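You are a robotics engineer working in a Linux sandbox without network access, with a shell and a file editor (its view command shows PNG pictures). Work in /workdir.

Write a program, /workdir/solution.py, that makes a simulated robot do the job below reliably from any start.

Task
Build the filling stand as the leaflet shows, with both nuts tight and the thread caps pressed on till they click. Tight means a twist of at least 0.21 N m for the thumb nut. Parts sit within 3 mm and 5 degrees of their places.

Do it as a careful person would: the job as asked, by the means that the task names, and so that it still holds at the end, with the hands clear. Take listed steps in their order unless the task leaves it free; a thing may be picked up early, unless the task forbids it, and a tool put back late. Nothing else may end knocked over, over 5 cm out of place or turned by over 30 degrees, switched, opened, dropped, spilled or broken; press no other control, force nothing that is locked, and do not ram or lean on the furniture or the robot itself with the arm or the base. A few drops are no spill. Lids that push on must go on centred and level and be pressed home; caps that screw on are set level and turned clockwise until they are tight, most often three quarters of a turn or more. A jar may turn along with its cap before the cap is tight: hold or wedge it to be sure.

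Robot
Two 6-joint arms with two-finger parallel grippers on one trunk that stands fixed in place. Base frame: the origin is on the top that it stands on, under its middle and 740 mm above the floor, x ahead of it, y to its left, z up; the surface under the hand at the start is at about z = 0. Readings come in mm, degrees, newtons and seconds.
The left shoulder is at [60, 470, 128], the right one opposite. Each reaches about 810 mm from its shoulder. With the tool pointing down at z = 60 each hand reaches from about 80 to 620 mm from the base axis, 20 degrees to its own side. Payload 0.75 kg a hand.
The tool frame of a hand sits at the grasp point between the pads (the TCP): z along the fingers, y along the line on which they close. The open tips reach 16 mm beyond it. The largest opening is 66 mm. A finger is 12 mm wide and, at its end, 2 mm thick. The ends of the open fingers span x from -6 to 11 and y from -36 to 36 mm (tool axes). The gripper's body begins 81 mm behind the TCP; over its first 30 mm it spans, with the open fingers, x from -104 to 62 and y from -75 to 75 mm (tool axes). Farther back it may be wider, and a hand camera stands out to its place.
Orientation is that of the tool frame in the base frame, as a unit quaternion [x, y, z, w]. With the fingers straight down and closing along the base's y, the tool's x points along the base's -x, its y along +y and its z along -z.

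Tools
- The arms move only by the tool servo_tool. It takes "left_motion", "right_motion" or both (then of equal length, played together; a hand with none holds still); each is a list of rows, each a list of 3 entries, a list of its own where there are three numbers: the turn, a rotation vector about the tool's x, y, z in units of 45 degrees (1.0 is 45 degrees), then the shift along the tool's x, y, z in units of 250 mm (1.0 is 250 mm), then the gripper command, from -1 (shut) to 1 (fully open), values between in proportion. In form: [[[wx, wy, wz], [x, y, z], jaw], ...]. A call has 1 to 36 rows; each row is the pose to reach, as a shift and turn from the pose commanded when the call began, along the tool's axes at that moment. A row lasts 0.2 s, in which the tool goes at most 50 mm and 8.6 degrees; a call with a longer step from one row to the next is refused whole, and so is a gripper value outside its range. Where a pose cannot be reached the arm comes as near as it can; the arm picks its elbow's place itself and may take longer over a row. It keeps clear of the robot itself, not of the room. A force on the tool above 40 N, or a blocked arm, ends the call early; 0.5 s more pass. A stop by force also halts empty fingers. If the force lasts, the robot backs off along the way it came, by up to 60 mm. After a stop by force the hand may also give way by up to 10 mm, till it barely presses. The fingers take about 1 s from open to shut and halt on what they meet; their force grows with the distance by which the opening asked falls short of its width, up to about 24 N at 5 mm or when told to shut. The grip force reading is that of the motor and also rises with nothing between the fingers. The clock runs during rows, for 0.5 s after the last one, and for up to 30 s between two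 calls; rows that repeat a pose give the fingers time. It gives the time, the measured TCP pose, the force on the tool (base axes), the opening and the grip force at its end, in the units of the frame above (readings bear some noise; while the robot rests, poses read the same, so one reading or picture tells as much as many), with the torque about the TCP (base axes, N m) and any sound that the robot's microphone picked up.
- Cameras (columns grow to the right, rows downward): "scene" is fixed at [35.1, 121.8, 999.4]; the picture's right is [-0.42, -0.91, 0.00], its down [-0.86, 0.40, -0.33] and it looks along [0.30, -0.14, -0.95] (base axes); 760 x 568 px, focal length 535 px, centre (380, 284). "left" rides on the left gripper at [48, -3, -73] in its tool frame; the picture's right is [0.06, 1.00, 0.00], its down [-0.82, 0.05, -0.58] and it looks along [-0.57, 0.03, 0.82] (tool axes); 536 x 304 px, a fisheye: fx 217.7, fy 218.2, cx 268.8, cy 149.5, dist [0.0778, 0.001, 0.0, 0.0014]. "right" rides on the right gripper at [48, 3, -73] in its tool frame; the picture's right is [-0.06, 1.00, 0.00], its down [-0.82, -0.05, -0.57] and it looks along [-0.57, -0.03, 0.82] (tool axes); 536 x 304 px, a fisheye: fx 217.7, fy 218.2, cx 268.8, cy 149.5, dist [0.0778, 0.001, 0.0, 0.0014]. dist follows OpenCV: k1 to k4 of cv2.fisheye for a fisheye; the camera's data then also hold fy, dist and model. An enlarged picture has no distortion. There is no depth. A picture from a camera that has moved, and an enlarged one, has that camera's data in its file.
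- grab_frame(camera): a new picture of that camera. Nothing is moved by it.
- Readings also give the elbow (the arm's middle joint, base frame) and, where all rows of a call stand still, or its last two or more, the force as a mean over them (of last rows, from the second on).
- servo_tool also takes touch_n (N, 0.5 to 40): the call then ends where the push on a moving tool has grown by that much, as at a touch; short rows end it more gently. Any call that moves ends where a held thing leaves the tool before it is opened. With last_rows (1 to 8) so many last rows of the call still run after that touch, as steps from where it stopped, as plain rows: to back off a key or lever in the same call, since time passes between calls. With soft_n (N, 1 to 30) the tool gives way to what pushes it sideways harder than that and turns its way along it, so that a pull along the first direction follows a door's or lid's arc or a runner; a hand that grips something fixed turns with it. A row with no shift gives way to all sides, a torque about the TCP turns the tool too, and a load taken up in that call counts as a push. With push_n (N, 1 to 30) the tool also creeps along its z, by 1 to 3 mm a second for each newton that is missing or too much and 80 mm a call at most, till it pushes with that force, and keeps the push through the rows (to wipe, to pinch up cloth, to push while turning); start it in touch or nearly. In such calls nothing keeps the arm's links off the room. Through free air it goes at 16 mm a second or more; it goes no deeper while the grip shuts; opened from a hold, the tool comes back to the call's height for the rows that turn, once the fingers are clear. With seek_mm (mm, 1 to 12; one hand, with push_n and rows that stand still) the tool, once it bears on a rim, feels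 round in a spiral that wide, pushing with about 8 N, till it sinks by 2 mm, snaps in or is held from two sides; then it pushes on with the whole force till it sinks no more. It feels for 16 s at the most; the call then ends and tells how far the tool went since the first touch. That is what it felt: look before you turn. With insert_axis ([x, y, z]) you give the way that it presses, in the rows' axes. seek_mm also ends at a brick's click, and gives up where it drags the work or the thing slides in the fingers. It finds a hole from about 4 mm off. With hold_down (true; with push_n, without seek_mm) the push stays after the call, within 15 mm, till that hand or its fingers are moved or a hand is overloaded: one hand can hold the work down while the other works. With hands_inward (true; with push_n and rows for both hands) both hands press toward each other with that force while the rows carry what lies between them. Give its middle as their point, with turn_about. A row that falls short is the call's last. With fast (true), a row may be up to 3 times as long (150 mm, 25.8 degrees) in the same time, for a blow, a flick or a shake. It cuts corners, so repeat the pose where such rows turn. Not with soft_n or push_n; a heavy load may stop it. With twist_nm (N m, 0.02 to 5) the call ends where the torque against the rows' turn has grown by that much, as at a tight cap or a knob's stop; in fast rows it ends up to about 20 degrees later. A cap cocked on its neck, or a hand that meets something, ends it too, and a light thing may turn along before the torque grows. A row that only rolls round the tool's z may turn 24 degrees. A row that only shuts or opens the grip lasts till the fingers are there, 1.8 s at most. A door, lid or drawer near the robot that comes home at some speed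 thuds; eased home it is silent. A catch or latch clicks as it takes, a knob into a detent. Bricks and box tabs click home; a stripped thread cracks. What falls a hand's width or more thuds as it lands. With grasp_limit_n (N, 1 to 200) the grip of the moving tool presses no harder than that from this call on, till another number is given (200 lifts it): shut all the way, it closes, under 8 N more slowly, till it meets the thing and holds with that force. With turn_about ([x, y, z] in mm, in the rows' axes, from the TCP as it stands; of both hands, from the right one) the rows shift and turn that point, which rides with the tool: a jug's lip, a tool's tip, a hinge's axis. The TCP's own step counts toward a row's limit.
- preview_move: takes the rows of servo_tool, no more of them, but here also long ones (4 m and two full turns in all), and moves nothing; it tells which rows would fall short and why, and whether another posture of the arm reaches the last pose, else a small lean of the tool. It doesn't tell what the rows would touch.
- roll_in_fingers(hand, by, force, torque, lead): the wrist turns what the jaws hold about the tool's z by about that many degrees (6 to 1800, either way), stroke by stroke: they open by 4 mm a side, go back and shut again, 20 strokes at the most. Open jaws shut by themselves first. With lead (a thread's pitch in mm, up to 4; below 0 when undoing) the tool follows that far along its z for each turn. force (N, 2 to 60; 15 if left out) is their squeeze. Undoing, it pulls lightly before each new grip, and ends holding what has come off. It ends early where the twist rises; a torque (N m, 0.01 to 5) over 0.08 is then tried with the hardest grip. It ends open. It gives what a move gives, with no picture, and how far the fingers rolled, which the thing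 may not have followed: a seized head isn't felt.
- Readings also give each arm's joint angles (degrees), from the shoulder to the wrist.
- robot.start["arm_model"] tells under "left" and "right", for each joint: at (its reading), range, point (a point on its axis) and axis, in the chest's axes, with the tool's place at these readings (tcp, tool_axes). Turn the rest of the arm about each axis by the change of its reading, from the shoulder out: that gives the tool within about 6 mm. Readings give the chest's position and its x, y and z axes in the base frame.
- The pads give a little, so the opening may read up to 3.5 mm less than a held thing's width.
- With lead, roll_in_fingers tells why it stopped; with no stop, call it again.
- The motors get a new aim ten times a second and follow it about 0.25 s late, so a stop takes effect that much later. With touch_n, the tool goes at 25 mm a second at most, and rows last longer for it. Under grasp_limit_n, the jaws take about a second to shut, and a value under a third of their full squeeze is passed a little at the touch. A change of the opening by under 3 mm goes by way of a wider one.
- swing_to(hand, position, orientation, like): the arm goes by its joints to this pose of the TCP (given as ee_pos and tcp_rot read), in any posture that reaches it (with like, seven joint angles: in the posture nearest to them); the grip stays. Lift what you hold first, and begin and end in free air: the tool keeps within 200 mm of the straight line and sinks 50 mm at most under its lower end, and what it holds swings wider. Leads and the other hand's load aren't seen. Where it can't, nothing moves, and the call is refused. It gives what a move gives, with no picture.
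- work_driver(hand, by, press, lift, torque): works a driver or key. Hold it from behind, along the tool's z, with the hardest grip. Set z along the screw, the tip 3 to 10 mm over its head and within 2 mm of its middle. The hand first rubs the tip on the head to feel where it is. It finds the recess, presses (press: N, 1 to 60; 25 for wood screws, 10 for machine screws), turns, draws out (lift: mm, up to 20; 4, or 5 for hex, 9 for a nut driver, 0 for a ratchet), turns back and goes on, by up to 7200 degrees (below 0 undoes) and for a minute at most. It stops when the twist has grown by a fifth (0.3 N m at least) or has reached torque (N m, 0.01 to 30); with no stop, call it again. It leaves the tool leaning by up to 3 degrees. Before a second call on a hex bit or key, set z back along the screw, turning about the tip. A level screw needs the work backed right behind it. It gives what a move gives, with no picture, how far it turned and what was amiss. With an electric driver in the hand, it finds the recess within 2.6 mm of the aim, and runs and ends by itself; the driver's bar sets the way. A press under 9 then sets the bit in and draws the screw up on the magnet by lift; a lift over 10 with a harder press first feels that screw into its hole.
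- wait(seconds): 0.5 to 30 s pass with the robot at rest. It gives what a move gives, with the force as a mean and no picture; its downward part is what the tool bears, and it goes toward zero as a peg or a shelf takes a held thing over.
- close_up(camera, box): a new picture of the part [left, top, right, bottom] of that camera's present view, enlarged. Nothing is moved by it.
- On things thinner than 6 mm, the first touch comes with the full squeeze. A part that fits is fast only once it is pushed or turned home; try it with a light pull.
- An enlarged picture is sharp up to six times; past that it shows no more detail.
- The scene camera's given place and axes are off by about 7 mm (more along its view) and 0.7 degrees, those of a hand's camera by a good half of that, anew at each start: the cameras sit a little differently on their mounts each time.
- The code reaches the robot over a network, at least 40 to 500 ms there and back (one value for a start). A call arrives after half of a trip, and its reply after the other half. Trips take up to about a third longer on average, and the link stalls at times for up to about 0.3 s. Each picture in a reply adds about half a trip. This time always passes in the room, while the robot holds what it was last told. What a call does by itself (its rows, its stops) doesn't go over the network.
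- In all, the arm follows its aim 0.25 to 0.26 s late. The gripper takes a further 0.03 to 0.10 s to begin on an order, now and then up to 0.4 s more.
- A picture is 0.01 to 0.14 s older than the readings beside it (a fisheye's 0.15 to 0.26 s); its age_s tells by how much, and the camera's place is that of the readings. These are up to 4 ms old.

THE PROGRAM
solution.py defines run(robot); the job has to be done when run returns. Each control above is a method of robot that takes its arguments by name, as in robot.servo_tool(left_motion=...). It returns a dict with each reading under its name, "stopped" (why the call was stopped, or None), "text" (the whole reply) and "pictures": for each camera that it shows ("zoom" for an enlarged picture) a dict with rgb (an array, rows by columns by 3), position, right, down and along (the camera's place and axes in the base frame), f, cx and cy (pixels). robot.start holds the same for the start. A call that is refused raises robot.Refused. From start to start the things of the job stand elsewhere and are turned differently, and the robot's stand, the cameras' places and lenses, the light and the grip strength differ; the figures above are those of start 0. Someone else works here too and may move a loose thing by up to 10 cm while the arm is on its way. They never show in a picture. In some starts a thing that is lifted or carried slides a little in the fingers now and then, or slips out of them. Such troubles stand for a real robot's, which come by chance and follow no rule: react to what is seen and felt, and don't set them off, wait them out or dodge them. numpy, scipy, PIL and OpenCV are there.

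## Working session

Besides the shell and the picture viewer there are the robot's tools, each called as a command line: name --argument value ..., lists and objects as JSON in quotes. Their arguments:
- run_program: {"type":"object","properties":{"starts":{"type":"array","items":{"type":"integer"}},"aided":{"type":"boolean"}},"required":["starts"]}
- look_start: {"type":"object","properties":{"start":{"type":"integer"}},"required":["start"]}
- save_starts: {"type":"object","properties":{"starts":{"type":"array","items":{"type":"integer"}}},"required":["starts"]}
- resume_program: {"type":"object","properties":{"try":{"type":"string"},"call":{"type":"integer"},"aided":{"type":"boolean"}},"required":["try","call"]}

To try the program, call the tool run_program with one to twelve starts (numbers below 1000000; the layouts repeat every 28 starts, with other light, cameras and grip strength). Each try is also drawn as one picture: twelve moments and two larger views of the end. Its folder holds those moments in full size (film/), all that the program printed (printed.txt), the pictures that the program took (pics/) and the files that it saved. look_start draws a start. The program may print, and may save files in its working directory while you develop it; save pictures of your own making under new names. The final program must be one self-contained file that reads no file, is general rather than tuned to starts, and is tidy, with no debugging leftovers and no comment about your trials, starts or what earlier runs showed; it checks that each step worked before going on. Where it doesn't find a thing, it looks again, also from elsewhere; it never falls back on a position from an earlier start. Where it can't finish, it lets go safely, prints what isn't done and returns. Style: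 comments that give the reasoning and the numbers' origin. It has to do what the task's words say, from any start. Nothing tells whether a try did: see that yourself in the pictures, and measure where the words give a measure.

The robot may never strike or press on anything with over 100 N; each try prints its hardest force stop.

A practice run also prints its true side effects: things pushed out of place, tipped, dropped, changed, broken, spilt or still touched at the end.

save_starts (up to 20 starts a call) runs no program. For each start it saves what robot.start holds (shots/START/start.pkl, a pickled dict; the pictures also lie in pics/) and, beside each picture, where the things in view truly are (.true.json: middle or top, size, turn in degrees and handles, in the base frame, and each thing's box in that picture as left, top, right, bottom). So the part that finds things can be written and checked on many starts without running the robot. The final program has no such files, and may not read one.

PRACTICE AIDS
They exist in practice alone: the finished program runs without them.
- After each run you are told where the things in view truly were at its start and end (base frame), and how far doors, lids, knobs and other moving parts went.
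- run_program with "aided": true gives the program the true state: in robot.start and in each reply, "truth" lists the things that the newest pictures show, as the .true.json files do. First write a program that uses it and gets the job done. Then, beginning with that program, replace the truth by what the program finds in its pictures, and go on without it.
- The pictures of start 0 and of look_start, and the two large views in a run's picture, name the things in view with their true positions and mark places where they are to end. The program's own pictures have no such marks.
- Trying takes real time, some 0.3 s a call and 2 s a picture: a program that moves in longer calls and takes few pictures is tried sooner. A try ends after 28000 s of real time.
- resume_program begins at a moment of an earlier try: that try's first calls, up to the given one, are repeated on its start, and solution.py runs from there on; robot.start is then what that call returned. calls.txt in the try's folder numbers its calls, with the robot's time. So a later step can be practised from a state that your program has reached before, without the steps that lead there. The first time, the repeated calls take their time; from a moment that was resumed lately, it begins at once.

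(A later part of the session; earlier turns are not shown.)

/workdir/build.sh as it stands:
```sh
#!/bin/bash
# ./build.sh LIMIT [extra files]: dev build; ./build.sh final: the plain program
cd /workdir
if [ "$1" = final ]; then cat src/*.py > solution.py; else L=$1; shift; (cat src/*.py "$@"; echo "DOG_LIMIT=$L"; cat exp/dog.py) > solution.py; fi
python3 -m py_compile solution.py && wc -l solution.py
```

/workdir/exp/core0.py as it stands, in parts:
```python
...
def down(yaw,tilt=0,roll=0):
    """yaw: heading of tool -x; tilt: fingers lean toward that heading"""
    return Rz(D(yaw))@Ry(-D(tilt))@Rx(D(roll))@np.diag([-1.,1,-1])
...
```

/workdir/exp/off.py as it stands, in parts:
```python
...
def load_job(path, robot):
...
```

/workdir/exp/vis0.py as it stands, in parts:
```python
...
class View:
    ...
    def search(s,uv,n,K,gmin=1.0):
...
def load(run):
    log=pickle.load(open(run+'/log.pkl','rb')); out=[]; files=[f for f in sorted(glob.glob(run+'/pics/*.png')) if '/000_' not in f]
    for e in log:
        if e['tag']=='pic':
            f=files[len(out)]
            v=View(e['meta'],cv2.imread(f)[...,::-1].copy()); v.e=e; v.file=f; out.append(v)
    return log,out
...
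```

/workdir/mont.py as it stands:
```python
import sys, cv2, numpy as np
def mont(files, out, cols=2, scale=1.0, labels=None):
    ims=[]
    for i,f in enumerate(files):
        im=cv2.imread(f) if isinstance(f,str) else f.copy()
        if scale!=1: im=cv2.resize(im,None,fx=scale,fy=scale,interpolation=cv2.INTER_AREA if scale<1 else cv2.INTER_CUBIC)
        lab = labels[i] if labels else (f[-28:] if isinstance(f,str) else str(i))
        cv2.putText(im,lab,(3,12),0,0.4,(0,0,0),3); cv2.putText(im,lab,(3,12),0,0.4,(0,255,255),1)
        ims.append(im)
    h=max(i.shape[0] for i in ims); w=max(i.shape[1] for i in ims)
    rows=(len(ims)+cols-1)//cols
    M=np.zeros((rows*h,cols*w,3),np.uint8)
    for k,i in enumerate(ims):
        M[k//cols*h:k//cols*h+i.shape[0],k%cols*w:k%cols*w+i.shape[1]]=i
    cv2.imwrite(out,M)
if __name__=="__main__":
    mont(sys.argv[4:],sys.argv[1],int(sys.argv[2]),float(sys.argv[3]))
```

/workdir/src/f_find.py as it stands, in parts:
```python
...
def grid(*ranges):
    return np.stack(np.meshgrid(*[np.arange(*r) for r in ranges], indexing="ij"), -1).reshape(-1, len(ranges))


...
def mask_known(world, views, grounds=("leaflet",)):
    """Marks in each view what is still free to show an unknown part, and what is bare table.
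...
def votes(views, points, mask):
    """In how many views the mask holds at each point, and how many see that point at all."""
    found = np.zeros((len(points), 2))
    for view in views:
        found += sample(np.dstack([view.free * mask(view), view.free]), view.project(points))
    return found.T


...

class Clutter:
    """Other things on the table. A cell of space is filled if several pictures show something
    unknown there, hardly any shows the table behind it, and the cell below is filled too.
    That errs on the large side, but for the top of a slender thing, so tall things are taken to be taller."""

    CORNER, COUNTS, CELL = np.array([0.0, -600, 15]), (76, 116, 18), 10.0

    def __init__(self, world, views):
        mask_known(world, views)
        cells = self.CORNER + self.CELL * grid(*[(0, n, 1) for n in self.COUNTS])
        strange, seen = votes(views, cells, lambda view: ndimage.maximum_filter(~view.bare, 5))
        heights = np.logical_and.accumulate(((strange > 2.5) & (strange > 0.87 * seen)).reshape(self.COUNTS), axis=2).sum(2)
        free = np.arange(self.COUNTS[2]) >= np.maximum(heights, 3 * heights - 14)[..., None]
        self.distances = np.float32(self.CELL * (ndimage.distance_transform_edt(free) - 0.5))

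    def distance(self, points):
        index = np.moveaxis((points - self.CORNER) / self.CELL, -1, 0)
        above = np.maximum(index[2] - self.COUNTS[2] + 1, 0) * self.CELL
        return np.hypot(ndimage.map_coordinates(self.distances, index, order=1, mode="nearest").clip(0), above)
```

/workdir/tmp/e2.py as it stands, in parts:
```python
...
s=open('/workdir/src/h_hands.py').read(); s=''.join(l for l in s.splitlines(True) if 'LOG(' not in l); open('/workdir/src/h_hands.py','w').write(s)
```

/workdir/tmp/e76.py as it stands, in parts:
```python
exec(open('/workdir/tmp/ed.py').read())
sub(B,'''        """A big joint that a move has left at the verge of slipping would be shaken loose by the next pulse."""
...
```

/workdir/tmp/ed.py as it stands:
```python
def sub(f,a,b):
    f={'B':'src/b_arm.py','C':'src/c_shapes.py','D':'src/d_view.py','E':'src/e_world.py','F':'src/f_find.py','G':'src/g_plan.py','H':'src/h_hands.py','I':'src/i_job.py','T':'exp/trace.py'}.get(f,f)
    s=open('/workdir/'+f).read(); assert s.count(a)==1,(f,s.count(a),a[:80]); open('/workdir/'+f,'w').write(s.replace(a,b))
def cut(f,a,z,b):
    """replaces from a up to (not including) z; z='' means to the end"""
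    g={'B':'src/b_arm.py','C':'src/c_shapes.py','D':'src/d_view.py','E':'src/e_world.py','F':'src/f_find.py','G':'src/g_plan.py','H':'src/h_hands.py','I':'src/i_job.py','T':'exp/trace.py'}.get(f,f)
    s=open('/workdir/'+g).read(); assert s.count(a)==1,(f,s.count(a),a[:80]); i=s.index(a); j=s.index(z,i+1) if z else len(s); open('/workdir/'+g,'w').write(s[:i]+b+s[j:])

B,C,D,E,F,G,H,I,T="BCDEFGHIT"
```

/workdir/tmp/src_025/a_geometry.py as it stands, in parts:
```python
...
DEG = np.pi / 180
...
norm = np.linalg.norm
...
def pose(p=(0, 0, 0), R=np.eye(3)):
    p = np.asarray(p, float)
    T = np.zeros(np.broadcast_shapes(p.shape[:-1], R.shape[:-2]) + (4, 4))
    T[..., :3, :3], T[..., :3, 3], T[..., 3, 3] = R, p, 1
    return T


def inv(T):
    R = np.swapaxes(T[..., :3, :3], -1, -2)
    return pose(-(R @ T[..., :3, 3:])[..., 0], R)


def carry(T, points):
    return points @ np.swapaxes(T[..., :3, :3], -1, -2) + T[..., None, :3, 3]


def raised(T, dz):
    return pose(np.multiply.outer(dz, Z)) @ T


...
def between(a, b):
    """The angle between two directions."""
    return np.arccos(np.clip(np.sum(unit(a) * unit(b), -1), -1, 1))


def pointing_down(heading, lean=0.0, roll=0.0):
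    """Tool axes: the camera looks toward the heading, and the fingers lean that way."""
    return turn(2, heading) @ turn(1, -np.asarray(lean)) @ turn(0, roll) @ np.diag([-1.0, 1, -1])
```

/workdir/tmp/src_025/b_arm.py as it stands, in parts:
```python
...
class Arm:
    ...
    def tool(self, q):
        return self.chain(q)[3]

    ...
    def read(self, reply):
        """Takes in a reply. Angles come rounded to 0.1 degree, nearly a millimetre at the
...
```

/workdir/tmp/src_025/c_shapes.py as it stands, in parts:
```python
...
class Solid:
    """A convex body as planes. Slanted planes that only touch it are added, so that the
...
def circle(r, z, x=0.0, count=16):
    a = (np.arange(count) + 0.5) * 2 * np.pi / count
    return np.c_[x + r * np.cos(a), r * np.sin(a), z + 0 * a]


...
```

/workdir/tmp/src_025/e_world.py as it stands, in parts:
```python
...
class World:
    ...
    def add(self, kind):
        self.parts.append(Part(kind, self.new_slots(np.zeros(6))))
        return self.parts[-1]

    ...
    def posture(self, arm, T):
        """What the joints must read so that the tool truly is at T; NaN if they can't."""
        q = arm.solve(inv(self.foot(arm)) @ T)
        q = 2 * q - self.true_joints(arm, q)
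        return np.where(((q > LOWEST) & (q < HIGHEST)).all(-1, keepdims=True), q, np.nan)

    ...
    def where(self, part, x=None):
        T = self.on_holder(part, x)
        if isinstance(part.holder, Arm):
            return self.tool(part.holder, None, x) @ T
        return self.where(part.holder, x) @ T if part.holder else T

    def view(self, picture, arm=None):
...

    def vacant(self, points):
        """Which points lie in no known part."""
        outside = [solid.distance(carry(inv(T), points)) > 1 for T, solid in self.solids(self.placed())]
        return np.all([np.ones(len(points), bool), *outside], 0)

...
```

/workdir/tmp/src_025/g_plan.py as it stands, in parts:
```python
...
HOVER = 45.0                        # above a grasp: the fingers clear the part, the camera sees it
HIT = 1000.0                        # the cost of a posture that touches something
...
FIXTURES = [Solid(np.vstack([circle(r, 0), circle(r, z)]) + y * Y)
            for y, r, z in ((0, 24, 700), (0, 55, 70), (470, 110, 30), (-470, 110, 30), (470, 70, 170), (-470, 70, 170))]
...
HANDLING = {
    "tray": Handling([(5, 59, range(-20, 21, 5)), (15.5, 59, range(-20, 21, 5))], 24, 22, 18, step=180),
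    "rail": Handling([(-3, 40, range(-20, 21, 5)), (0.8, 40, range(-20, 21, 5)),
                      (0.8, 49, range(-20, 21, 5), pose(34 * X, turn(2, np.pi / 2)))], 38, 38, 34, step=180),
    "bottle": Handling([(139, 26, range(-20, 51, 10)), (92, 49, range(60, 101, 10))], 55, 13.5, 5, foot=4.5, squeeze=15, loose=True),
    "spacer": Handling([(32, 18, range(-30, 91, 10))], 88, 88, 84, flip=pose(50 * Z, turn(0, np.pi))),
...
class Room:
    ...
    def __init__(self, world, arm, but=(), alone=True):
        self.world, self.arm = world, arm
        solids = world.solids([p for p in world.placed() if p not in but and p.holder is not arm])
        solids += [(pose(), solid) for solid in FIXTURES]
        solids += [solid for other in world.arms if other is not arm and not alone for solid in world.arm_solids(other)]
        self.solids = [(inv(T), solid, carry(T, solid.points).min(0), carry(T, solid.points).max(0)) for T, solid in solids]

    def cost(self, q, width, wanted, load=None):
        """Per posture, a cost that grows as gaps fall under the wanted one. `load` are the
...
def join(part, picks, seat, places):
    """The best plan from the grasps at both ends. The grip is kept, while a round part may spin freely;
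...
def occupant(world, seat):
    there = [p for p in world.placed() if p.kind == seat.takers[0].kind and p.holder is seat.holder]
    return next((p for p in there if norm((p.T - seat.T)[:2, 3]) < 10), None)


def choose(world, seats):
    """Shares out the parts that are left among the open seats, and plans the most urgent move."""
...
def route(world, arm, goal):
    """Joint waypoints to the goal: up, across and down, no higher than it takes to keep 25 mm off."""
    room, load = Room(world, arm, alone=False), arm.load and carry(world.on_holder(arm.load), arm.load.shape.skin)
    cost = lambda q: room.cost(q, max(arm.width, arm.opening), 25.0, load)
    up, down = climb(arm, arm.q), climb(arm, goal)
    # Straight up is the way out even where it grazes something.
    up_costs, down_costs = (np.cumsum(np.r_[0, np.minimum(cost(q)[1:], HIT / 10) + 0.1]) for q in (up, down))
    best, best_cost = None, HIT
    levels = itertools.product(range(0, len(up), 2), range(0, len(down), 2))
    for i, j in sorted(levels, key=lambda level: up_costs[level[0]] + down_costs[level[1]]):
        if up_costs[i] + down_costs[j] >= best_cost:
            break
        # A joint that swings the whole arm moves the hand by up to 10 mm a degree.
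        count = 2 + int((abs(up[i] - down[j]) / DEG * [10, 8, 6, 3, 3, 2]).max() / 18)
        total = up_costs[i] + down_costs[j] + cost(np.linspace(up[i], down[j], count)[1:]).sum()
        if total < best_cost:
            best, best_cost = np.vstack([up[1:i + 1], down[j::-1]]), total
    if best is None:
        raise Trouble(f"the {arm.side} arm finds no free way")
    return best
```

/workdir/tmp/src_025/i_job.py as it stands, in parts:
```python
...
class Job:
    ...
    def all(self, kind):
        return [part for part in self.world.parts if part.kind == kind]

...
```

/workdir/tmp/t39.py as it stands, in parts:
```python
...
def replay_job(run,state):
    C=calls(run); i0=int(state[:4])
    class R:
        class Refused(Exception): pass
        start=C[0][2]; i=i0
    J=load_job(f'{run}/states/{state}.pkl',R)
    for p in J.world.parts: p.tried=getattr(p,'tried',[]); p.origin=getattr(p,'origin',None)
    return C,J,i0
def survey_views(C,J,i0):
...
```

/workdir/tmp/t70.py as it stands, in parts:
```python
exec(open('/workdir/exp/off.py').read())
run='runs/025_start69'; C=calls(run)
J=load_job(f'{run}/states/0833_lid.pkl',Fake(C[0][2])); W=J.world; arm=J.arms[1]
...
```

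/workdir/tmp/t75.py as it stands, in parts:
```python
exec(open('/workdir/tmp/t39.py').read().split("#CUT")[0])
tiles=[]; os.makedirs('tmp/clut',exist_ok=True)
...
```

View /workdir/tmp/v75.png

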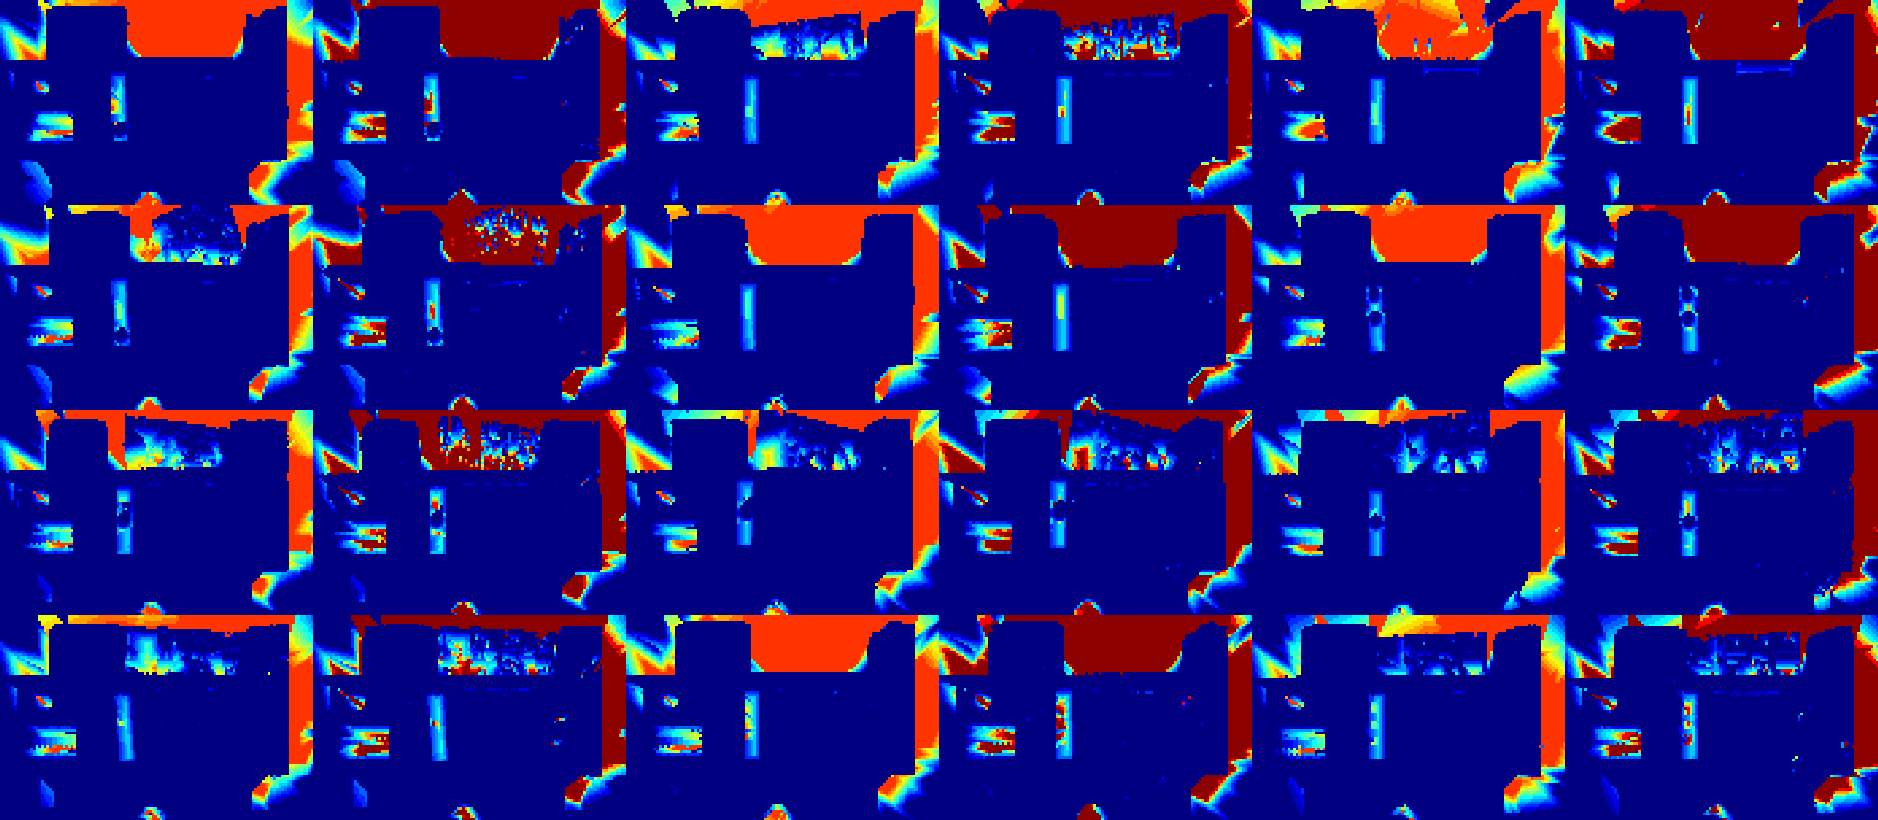

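```bash
cd /workdir; export OMP_NUM_THREADS=1; cp tmp/src_025/f_find.py src/f_find.py; grep -n "vacant" src/*.py | cut -c1-170; cat > tmp/e77.py <<'EOF'
exec(open('/workdir/tmp/ed.py').read())
cut(F,'class Clutter:','    def distance(self, points):','''class Clutter:
    """Other things on the table. A cell of space is filled if several pictures show something
    unknown there, hardly any shows the table behind it, and the cell below is filled too.
    That errs on the large side, except for the head of a tall slender thing, which also tips
    at a touch. So such a thing, if it stands apart from the parts, counts as a stout solid pole."""

    CORNER, COUNTS, CELL = np.array([0.0, -600, 15]), (76, 116, 15), 10.0
    POLE = np.vstack([circle(35, 0), circle(35, 185)])          # 30 mm higher than the cells go

    def __init__(self, world, views):
        mask_known(world, views)
        cells = self.CORNER + self.CELL * grid(*[(0, n, 1) for n in self.COUNTS])
        strange, seen = votes(views, cells, lambda view: ~view.bare)
        filled = np.logical_and.accumulate(((strange > 2.5) & (strange > 0.87 * seen)).reshape(self.COUNTS), axis=2)
        self.distances = np.float32(self.CELL * (ndimage.distance_transform_edt(~filled) - 0.5))
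        self.poles, (things, count) = [], ndimage.label(filled)
        for thing in (cells[things.ravel() == label + 1] for label in range(count)):
            foot = thing[thing[:, 2] == self.CORNER[2]]
            if 8 < len(foot) < 70 and thing[:, 2].max() > 80 and world.vacant(thing, 30).all():
                self.poles.append(Solid(self.POLE + np.median(foot, 0) * [1, 1, 0]))

''')
sub(E,'''    def vacant(self, points):
        """Which points lie in no known part."""
        outside = [solid.distance(carry(inv(T), points)) > 1 for T''','''    def vacant(self, points, margin=1):
        """Which points lie in no known part."""
        outside = [solid.distance(carry(inv(T), points)) > margin for T''')
sub(G,'''        solids += [(pose(), solid) for solid in FIXTURES]
''','''        solids += [(pose(), solid) for solid in FIXTURES + (world.clutter.poles if world.clutter else [])]
''')
sub(G,'''    """Joint waypoints to the goal: up, across and down, no higher than it takes to keep 25 mm off."""
''','''    """Joint waypoints to the goal: up, across and down. A load goes no higher than it takes to keep
    25 mm off, as it might drop; an empty hand crosses high, over whatever the pictures have missed."""
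''')
sub(G,'''    # Straight up is the way out even where it grazes something.
    up_costs, down_costs = (np.cumsum(np.r_[0, np.minimum(cost(q)[1:], HIT / 10) + 0.1]) for q in (up, down))
''','''    crossing = not arm.load and norm((arm.tool(goal) - arm.tool(arm.q))[:2, 3]) > 120
    lowness = lambda q: crossing * np.maximum(230 - arm.tool(q)[:, 2, 3], 0) / 60
    # Straight up is the way out even where it grazes something.
    up_costs, down_costs = (np.cumsum(np.r_[0, np.minimum(cost(q)[1:], HIT / 10) + 0.1]) + lowness(q) for q in (up, down))
''')
EOF
python3 tmp/e77.py; cat > tmp/t76.py <<'EOF'
import sys; sys.argv.append('x'); exec(open('/workdir/tmp/t72.py').read())
cells = Clutter.CORNER + Clutter.CELL * grid(*[(0, n, 1) for n in Clutter.COUNTS])
def poles(W):
    things,count=ndimage.label(W.clutter.distances<0); out=[]; info=[]
    for thing in (cells[things.ravel() == label + 1] for label in range(count)):
        foot = thing[thing[:, 2] == 15]
        if len(foot)<90 and thing[:, 2].max() > 60 and W.vacant(thing, 30).all():
            ok=8 < len(foot) < 70 and thing[:, 2].max() > 80
            info.append(('*' if ok else '')+'(%d,%d n%d h%d)'%(*np.median(foot,0)[:2],len(foot),thing[:,2].max()))
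            if ok: out.append(Solid(Clutter.POLE + np.median(foot, 0) * [1, 1, 0]))
    return out,info
if len(sys.argv)==2:
  for run in sorted(glob.glob('runs/0[12]*_start*')):
    if int(run[5:8])<15 or not os.path.isdir(run+'/states') or len(os.listdir(run+'/states'))<3: continue
    J=load_job(run+'/states/'+sorted(os.listdir(run+'/states'))[1],None)
    if J.world.clutter: print(run[5:],*poles(J.world)[1])
EOF
time python3 tmp/t76.py
```

```text
src/e_world.py:149:    def vacant(self, points):
src/f_find.py:173:        for merit, T in best_places(views, shape, poses, places[keep[world.vacant(hearts[keep])]], steps, 15, 32):
src/f_find.py:176:                    and world.vacant(carry(T, (shape.skin + shape.heart) / 2)).all()):
src/f_find.py:221:        vacant = world.vacant(carry(poses(places), SHAPES[kind].heart[None])[:, 0])
src/f_find.py:222:        found = best_places(views, SHAPES[kind], poses, places[vacant], (6.0, 10.0, 3 * DEG), 8, 80)
src/f_find.py:237:    spots = spots[world.vacant(spots)]
src/f_find.py:269:    return [T for T in poses[np.argsort(-merit)] if world.vacant(carry(T, (shape.skin + shape.heart) / 2)).all()][:3]
src/i_job.py:174:        if world.vacant(carry(part.origin, part.shape.skin)).all():
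015_start0 *(20,0 n51 h155) *(440,400 n31 h155)
015_start1 *(20,0 n35 h125) *(430,360 n26 h155)
015_start15 *(100,400 n51 h85) *(440,410 n32 h155) (560,500 n83 h125)
015_start2 *(20,-10 n47 h155) *(430,410 n31 h155) (460,530 n34 h75)
015_start3 *(20,0 n42 h155) (440,520 n29 h65) *(430,410 n33 h155)
015_start4 *(425,400 n32 h155)
015_start6 *(20,0 n50 h155) *(460,480 n43 h85) *(440,360 n33 h155)
015_start8 *(20,0 n48 h155) *(440,410 n35 h155) (460,530 n35 h75)
017_start35 *(425,410 n34 h155) (450,450 n1 h125)
017_start37 *(30,-10 n66 h155) *(455,395 n32 h155) (580,500 n73 h115)
017_start38 *(20,0 n52 h155) *(440,530 n52 h95) *(435,410 n30 h155)
017_start39 *(20,0 n54 h155) *(450,410 n33 h155) (470,520 n30 h65) (470,450 n1 h85)
017_start40 *(10,0 n43 h155) *(430,410 n31 h155)
017_start41 *(10,0 n39 h155) (460,530 n37 h75) *(440,410 n33 h155) (685,360 n2 h85)
017_start42 *(440,400 n31 h155)
017_start44 *(20,0 n48 h155) *(430,410 n32 h155)
017_start45 *(20,5 n46 h155) *(440,410 n35 h155)
017_start46 *(10,0 n43 h155) (75,400 n72 h85) *(430,400 n31 h155) *(730,360 n29 h125)
021_start28 *(10,0 n39 h155) *(430,400 n31 h155)
021_start30 *(20,0 n49 h155) *(440,400 n30 h155) (460,520 n31 h75)
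021_start31 *(20,0 n44 h155) *(430,410 n32 h155)
021_start34 *(15,0 n42 h155) *(450,480 n47 h85) *(440,350 n31 h155)
021_start36 *(20,0 n43 h145) *(435,400 n34 h155) (470,520 n33 h75) (460,440 n1 h85)
021_start43 *(20,0 n45 h155) *(430,410 n33 h155)
021_start47 *(20,0 n46 h155) *(430,410 n31 h155)
021_start49 *(20,0 n48 h155) *(440,400 n33 h155) *(730,370 n41 h105)
022_start31 *(20,0 n49 h155) (90,400 n73 h65) *(440,410 n34 h155) (460,450 n1 h85)
022_start36 *(20,0 n44 h145) *(435,400 n34 h155) (470,520 n32 h75)
022_start47 *(430,410 n31 h155)
022_start49 *(20,0 n48 h155) *(440,400 n31 h155) (680,370 n1 h105) *(730,370 n37 h105)
023_start49 *(20,0 n47 h155) *(80,380 n43 h85) *(440,400 n33 h155)
025_start103 *(440,400 n34 h155) (470,510 n23 h65)
025_start63 *(430,410 n32 h155) (450,450 n1 h125) *(720,380 n45 h145)
025_start65 *(20,0 n45 h155) *(435,400 n34 h155) *(470,520 n33 h85)
025_start67 *(20,-10 n44 h155) *(430,405 n30 h155)
025_start69 *(15,0 n44 h155) (450,530 n37 h75) *(430,410 n30 h155)
025_start70 *(10,0 n39 h135) *(40,-400 n33 h85) *(420,405 n30 h155)
025_start72 *(20,-10 n45 h155) *(440,400 n34 h155)
025_start86 *(20,-10 n50 h155) *(460,520 n48 h85) *(440,400 n29 h155)
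025_start88 *(430,400 n30 h155)
real	0m1.134s
user	0m1.043s
sys	0m0.055s
```

```bash
cd /workdir; export OMP_NUM_THREADS=1; cat > tmp/e78.py <<'EOF'
exec(open('/workdir/tmp/ed.py').read())
sub(F,'''            if 8 < len(foot) < 70 and thing[:, 2].max() > 80 and world.vacant(thing, 30).all():''',
'''            if 8 < len(foot) < 70 and thing[:, 2].max() > 110 and foot[:, 0].min() > 60 and world.vacant(thing, 30).all():''')
sub(F,"if it stands apart from the parts, counts as a stout solid pole.","if it stands apart from the parts and the mast, counts as a stout pole.")
EOF
python3 tmp/e78.py; sed -i 's/ok=8 < len(foot) < 70 and thing\[:, 2\].max() > 80/ok=8 < len(foot) < 70 and thing[:, 2].max() > 110 and foot[:,0].min()>60/' tmp/t76.py
cat > tmp/t77.py <<'EOF'
import sys; half=int(sys.argv[1]); exec(open('/workdir/tmp/t76.py').read())
import re
near=pickle.load(open('tmp/near.pkl','rb')); jobs=set(); ROD0=ROD.copy()
for run in sorted({r for r,i in near}):
    picks=[(int(l[:4]),l) for l in open(run+'/trace.txt') if 'PICK' in l]
    for i in [i for r,i in near if r==run]: jobs.add((run,*[p for p in picks if p[0]<i][-1]))
    for n,l in picks:
        m=re.search(r'\[ *(\S+) +(\S+)',l)
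        if '025' in run and float(m[1])>380 and float(m[2])>140: jobs.add((run,n,l))
for run,n,l in sorted(jobs)[half::2]:
    kind=l.split()[2]; J=load_job('%s/states/%04d_%s.pkl'%(run,n,kind),None); W=J.world; W.clutter.poles=poles(W)[0]
    for p in W.parts: p.tried=getattr(p,'tried',[]); p.origin=getattr(p,'origin',None)
    c=[s.points.mean(0) for s in W.clutter.poles if s.points[:,0].mean()<500][0]
    ROD=ROD0+(c-[430,404,0])*[1,1,0]*(c[1]<380)
    seats=[s for s in J.seats(kind) if not any(p.seated and p is occupant(W,s) for p in s.takers)]
    try:
        P=choose(W,seats); arm=P.arm; h=HANDLING[kind]; T=W.where(P.part)@h.spins[P.pick_spin]@h.grips[P.grip]
        for o in J.arms:
            if o is not arm: o.q=W.posture(o,pose([230, 530 * o.out, 330], pointing_down(10 * DEG * o.out)))
        path=np.vstack([arm.q,route(W,arm,W.posture(arm,raised(T,HOVER)))]); fine=np.vstack([np.linspace(a,b,20) for a,b in zip(path,path[1:])])
        print(run[5:],' '.join(l.split()[2:]).split(' to')[0],'| now',W.where(P.part)[:2,3].round(),arm.side,'%.1f'%P.cost,'lean %.0f'%(between(-T[:3,2],Z)/DEG),'' if P.seat.holder else 'STOP','gap %.0f route %.0f'%(gap(arm,W.posture(arm,T)[None],30.)[0],gap(arm,fine,30.).min()),len(path),flush=True)
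    except Trouble as e: print(run,l[:60],'TROUBLE',e)
EOF
(timeout 280 python3 tmp/t77.py 0 > tmp/o0.txt 2>&1 & timeout 280 python3 tmp/t77.py 1 > tmp/o1.txt 2>&1; wait); sort tmp/o0.txt tmp/o1.txt
```

```text
                         ~~~~~~~~^^^^^^^^^^^^^^^^^^^^^^^^^^^^^^^^^^^^^^^^^^^
                         ~~~~~~~~^^^^^^^^^^^^^^^^^^^^^^^^^^^^^^^^^^^^^^^^^^^
    kind=l.split()[2]; J=load_job('%s/states/%04d_%s.pkl'%(run,n,kind),None); W=J.world; W.clutter.poles=poles(W)[0]
    kind=l.split()[2]; J=load_job('%s/states/%04d_%s.pkl'%(run,n,kind),None); W=J.world; W.clutter.poles=poles(W)[0]
  File "/workdir/tmp/t77.py", line 11, in <module>
  File "/workdir/tmp/t77.py", line 11, in <module>
  File "<string>", line 67, in load_job
  File "<string>", line 67, in load_job
015_start0 lid [368. 230. -1.] left cost 3.4 lean 0 | now [368. 230.] left 3.4 lean 0 STOP gap 93 route 82 10
015_start0 lid [484. 229. -1.] left cost 2.5 lean 30 | now [484. 229.] left 2.5 lean 30  gap 92 route 78 10
015_start1 funnel [544. 125. -0.] left cost 9.3 lean 60 | now [544. 125.] left 9.3 lean 60  gap 174 route 136 8
015_start15 spacer [428. 195. -1.] left cost 0.2 lean 10 | now [428. 195.] left 0.2 lean 10  gap 109 route 105 10
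015_start2 lid [376. 208. -0.] left cost 3.4 lean 0 | now [376. 208.] left 3.4 lean 0 STOP gap 109 route 99 10
015_start4 nut [432. 226. 0.] left cost 0.7 lean 10 | now [432. 226.] left 0.7 lean 10  gap 82 route 82 10
015_start8 lid [507. 274. -1.] left cost 2.5 lean 30 | now [507. 274.] left 2.5 lean 30  gap 62 route 41 10
015_start8 spacer [375. 237. -1.] left cost 1.0 lean 20 | now [375. 237.] left 1.0 lean 20  gap 66 route 60 8
017_start35 lid [428. 184. -1.] left cost 3.4 lean 0 | now [428. 184.] left 3.4 lean 0 STOP gap 147 route 107 10
017_start35 lid [495. 290. -1.] left cost 4.3 lean 40 | now [495. 290.] left 4.3 lean 40  gap 26 route 39 10
017_start37 lid [354. 211. -0.] left cost 6.6 lean 50 | now [354. 211.] left 6.6 lean 50  gap 30 route 49 24
017_start37 lid [446. 207. -0.] left cost 4.3 lean 40 | now [446. 207.] left 4.3 lean 40  gap 36 route 50 10
017_start38 lid [414. 217. -0.] left cost 3.4 lean 0 | now [414. 217.] left 3.4 lean 0 STOP gap 103 route 92 10
017_start41 lid [460. 239. -1.] left cost 2.5 lean 30 | now [460. 239.] left 2.5 lean 30  gap 89 route 77 10
017_start42 lid [445. 190. -1.] left cost 4.3 lean 40 | now [445. 190.] left 4.3 lean 40  gap 32 route 62 10
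017_start44 lid [447. 242. -1.] left cost 3.4 lean 0 | now [447. 242.] left 3.4 lean 0 STOP gap 90 route 79 10
017_start44 lid [537. 233. -1.] left cost 4.2 lean 40 | now [537. 233.] left 4.3 lean 40  gap 156 route 151 10
017_start45 lid [414. 215. -1.] left cost 3.4 lean 0 | now [414. 215.] left 3.4 lean 0 STOP gap 104 route 93 10
017_start45 lid [511. 265. -1.] left cost 2.5 lean 30 | now [511. 265.] left 2.5 lean 30  gap 66 route 46 18
017_start46 lid [380. 224. -1.] left cost 3.0 lean 30 | now [380. 224.] left 3.0 lean 30  gap 37 route 59 10
FileNotFoundError: [Errno 2] No such file or directory: 'runs/018_start4/states/0078_nut.pkl'
FileNotFoundError: [Errno 2] No such file or directory: 'runs/018_start8/states/0050_lid.pkl'
Traceback (most recent call last):
Traceback (most recent call last):
```

```bash
cd /workdir; export OMP_NUM_THREADS=1; sed -i "s/for run,n,l in sorted(jobs)\[half::2\]:/for run,n,l in sorted(j for j in jobs if '025' in j[0])[half::2]:/" tmp/t77.py; (timeout 200 python3 tmp/t77.py 0 > tmp/o0.txt 2>&1 & timeout 200 python3 tmp/t77.py 1 > tmp/o1.txt 2>&1; wait); sort tmp/o0.txt tmp/o1.txt; cat > tmp/t78.py <<'EOF'
exec(open('/workdir/tmp/t39.py').read().split("#CUT")[0])
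for run in ['runs/025_start69','runs/025_start86','runs/021_start34']:
    st=sorted(os.listdir(run+'/states')); C,J,i0=replay_job(run,st[1][:-4])
    V,i=survey_views(C,J,int(st[0][:4])); t=time.time(); c=Clutter(J.world,V[1:]); print(run,time.time()-t,[s.points.mean(0) for s in c.poles])
EOF
python3 tmp/t78.py; ./build.sh final; timeout 250 python3 exp/mock.py runs/014_start2 0041_tray | tail -3; awk 'length>136' solution.py
```

```text
025_start103 funnel [467. 297. -1.] left cost 6.3 lean 50 | now [467. 297.] left 6.3 lean 50  gap 84 route 60 8
025_start103 lid [609. 167. -0.] left cost 4.1 lean 40 | now [609. 167.] left 4.1 lean 40  gap 43 route 68 10
025_start63 lid [427. 185. -1.] left cost 3.4 lean 0 | now [427. 185.] left 3.4 lean 0 STOP gap 140 route 109 10
025_start63 lid [495. 291. -1.] left cost 4.3 lean 40 | now [495. 291.] left 4.3 lean 40  gap 78 route 83 10
025_start65 lid [335. 216. -1.] left cost 6.6 lean 50 | now [335. 216.] left 6.6 lean 50  gap 29 route 48 22
025_start65 lid [428. 212. -1.] left cost 4.3 lean 40 | now [428. 212.] left 4.3 lean 40  gap 36 route 51 10
025_start65 lid [620. 192. -0.] left cost 4.1 lean 20 | now [620. 192.] left 4.1 lean 20 STOP gap 80 route 98 10
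025_start67 funnel [552. 246. -0.] left cost 4.0 lean 40 | now [552. 246.] left 4.0 lean 40  gap 79 route 75 8
025_start67 lid [316. 192. -1.] left cost 3.4 lean 0 | now [316. 192.] left 3.4 lean 0 STOP gap 145 route 115 10
025_start67 lid [465. 186. -1.] left cost 2.5 lean 30 | now [465. 186.] left 2.5 lean 30  gap 48 route 77 10
025_start69 lid [459. 246. -1.] left cost 2.5 lean 30 | now [459. 246.] left 2.5 lean 30  gap 90 route 77 10
025_start69 lid [459. 246. -1.] left cost 2.5 lean 30 | now [459. 246.] left 2.6 lean 30  gap 35 route 34 2
025_start70 lid [431. 196. -1.] left cost 4.2 lean 40 | now [431. 196.] left 4.2 lean 40  gap 32 route 62 10
025_start72 lid [448. 229. -0.] left cost 3.4 lean 0 | now [448. 229.] left 3.4 lean 0 STOP gap 90 route 78 10
025_start72 lid [538. 218. -1.] left cost 4.2 lean 40 | now [538. 218.] left 4.3 lean 40  gap 155 route 153 10
025_start86 funnel [489. 146. -1.] left cost 2.2 lean 30 | now [489. 146.] left 2.2 lean 30  gap 95 route 122 8
025_start86 lid [377. 199. -0.] left cost 3.4 lean 0 | now [377. 199.] left 3.4 lean 0 STOP gap 110 route 99 10
025_start86 lid [575. 141. -0.] left cost 4.7 lean 40 | now [575. 141.] left 4.7 lean 40  gap 43 route 68 24
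025_start88 funnel [428. 147. -0.] left cost 4.0 lean 40 | now [428. 147.] left 4.0 lean 40  gap 82 route 110 8
025_start88 lid [529. 179. -1.] left cost 2.4 lean 30 | now [529. 179.] left 2.4 lean 30  gap 57 route 84 10
025_start88 nut [439. 223. 0.] left cost 0.7 lean 10 | now [439. 223.] left 0.7 lean 10  gap 84 route 82 10
runs/025_start69 0.5043683052062988 [array([430. , 410. ,  92.5])]
runs/025_start86 0.3941304683685303 [array([440. , 400. ,  92.5])]
runs/021_start34 0.37609052658081055 [array([440. , 355. ,  92.5])]
1957 solution.py
tray: 'Clutter' object has no attribute 'poles'
tray: 'Clutter' object has no attribute 'poles'
tray: 'Clutter' object has no attribute 'poles'
Traceback (most recent call last):
  File "/workdir/exp/mock.py", line 43, in <module>
    J.build(); print(M.n,'calls',[a.load for a in J.arms])
    ~~~~~~~^^
  File "/workdir/src/i_job.py", line 229, in build
    self.hands.park(arm)
    ~~~~~~~~~~~~~~~^^^^^
  File "/workdir/src/h_hands.py", line 93, in park
    self.drive(arm, T)
    ~~~~~~~~~~^^^^^^^^
  File "/workdir/src/h_hands.py", line 87, in drive
    self.move(arm, route(self.world, arm, goal) if np.isfinite(goal).all() else goal)
                   ~~~~~^^^^^^^^^^^^^^^^^^^^^^^
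  File "/workdir/src/g_plan.py", line 260, in route
    room, load = Room(world, arm, alone=False), arm.load and carry(world.on_holder(arm.load), arm.load.shape.skin)
                 ~~~~^^^^^^^^^^^^^^^^^^^^^^^^^
  File "/workdir/src/g_plan.py", line 62, in __init__
    solids += [(pose(), solid) for solid in FIXTURES + (world.clutter.poles if world.clutter else [])]
                                                        ^^^^^^^^^^^^^^^^^^^
AttributeError: 'Clutter' object has no attribute 'poles'
```

```bash
cd /workdir; export OMP_NUM_THREADS=1; echo "Clutter.poles=[]" >> exp/off.py; timeout 250 python3 exp/mock.py runs/014_start2 0041_tray | tail -2; FAIL=bottle timeout 250 python3 exp/mock.py runs/014_start2 0041_tray | tail -3; sed -n 1,32p solution.py; grep -n -i "trial\|every other\|debug\|truth\|open(\|pickle" solution.py
```

```text
The filling stand is built.
564 calls [None, None]
bottle: the bottle doesn't show in the fingers
Not done: bottle, spacer, rail, nut, cap, funnel, strainer, lid
67 calls [None, None]
"""Builds the filling stand: tray, bottles, spacers, rail, nuts, caps, funnels, strainers, lids.

The arms' readings are off by millimetres and degrees, the fits have half a millimetre of play.
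So one Kalman filter holds the errors of arms and cameras together with the poses of all parts,
and is fed by fitting the parts' edges to pictures. Every step is planned against that model,
aimed from a last close picture, and checked before the next begins. Units: mm, radians, N.
"""
import collections
import contextlib
import functools
import itertools

import cv2
import numpy as np
from scipy import ndimage
from scipy.spatial import ConvexHull
from scipy.spatial.distance import cdist
from scipy.spatial.transform import Rotation

DEG = np.pi / 180
X, Y, Z = np.eye(3)
norm = np.linalg.norm


class Trouble(Exception):
    """A step did not work out; the text tells what was seen or felt."""


# ------------------------------------------------------------------------------------ geometry

def turn(axis, angle):
    """Rotation matrices about axis 0, 1 or 2, for an array of angles."""
102:    """One arm, in joint angles as they are read; World knows how these differ from the truth."""
1589:        elbow twitches by a millimetre or two, which spoils every other go at a stud, so there are many.
```

```bash
cd /workdir; sed -i 's/which spoils every other go at a stud, so there are many\./which is enough to spoil a go at a stud, so there are many./' src/h_hands.py; ./build.sh final; awk 'length>136' solution.py; cp -r src tmp/src_026
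```

```text
1957 solution.py
```

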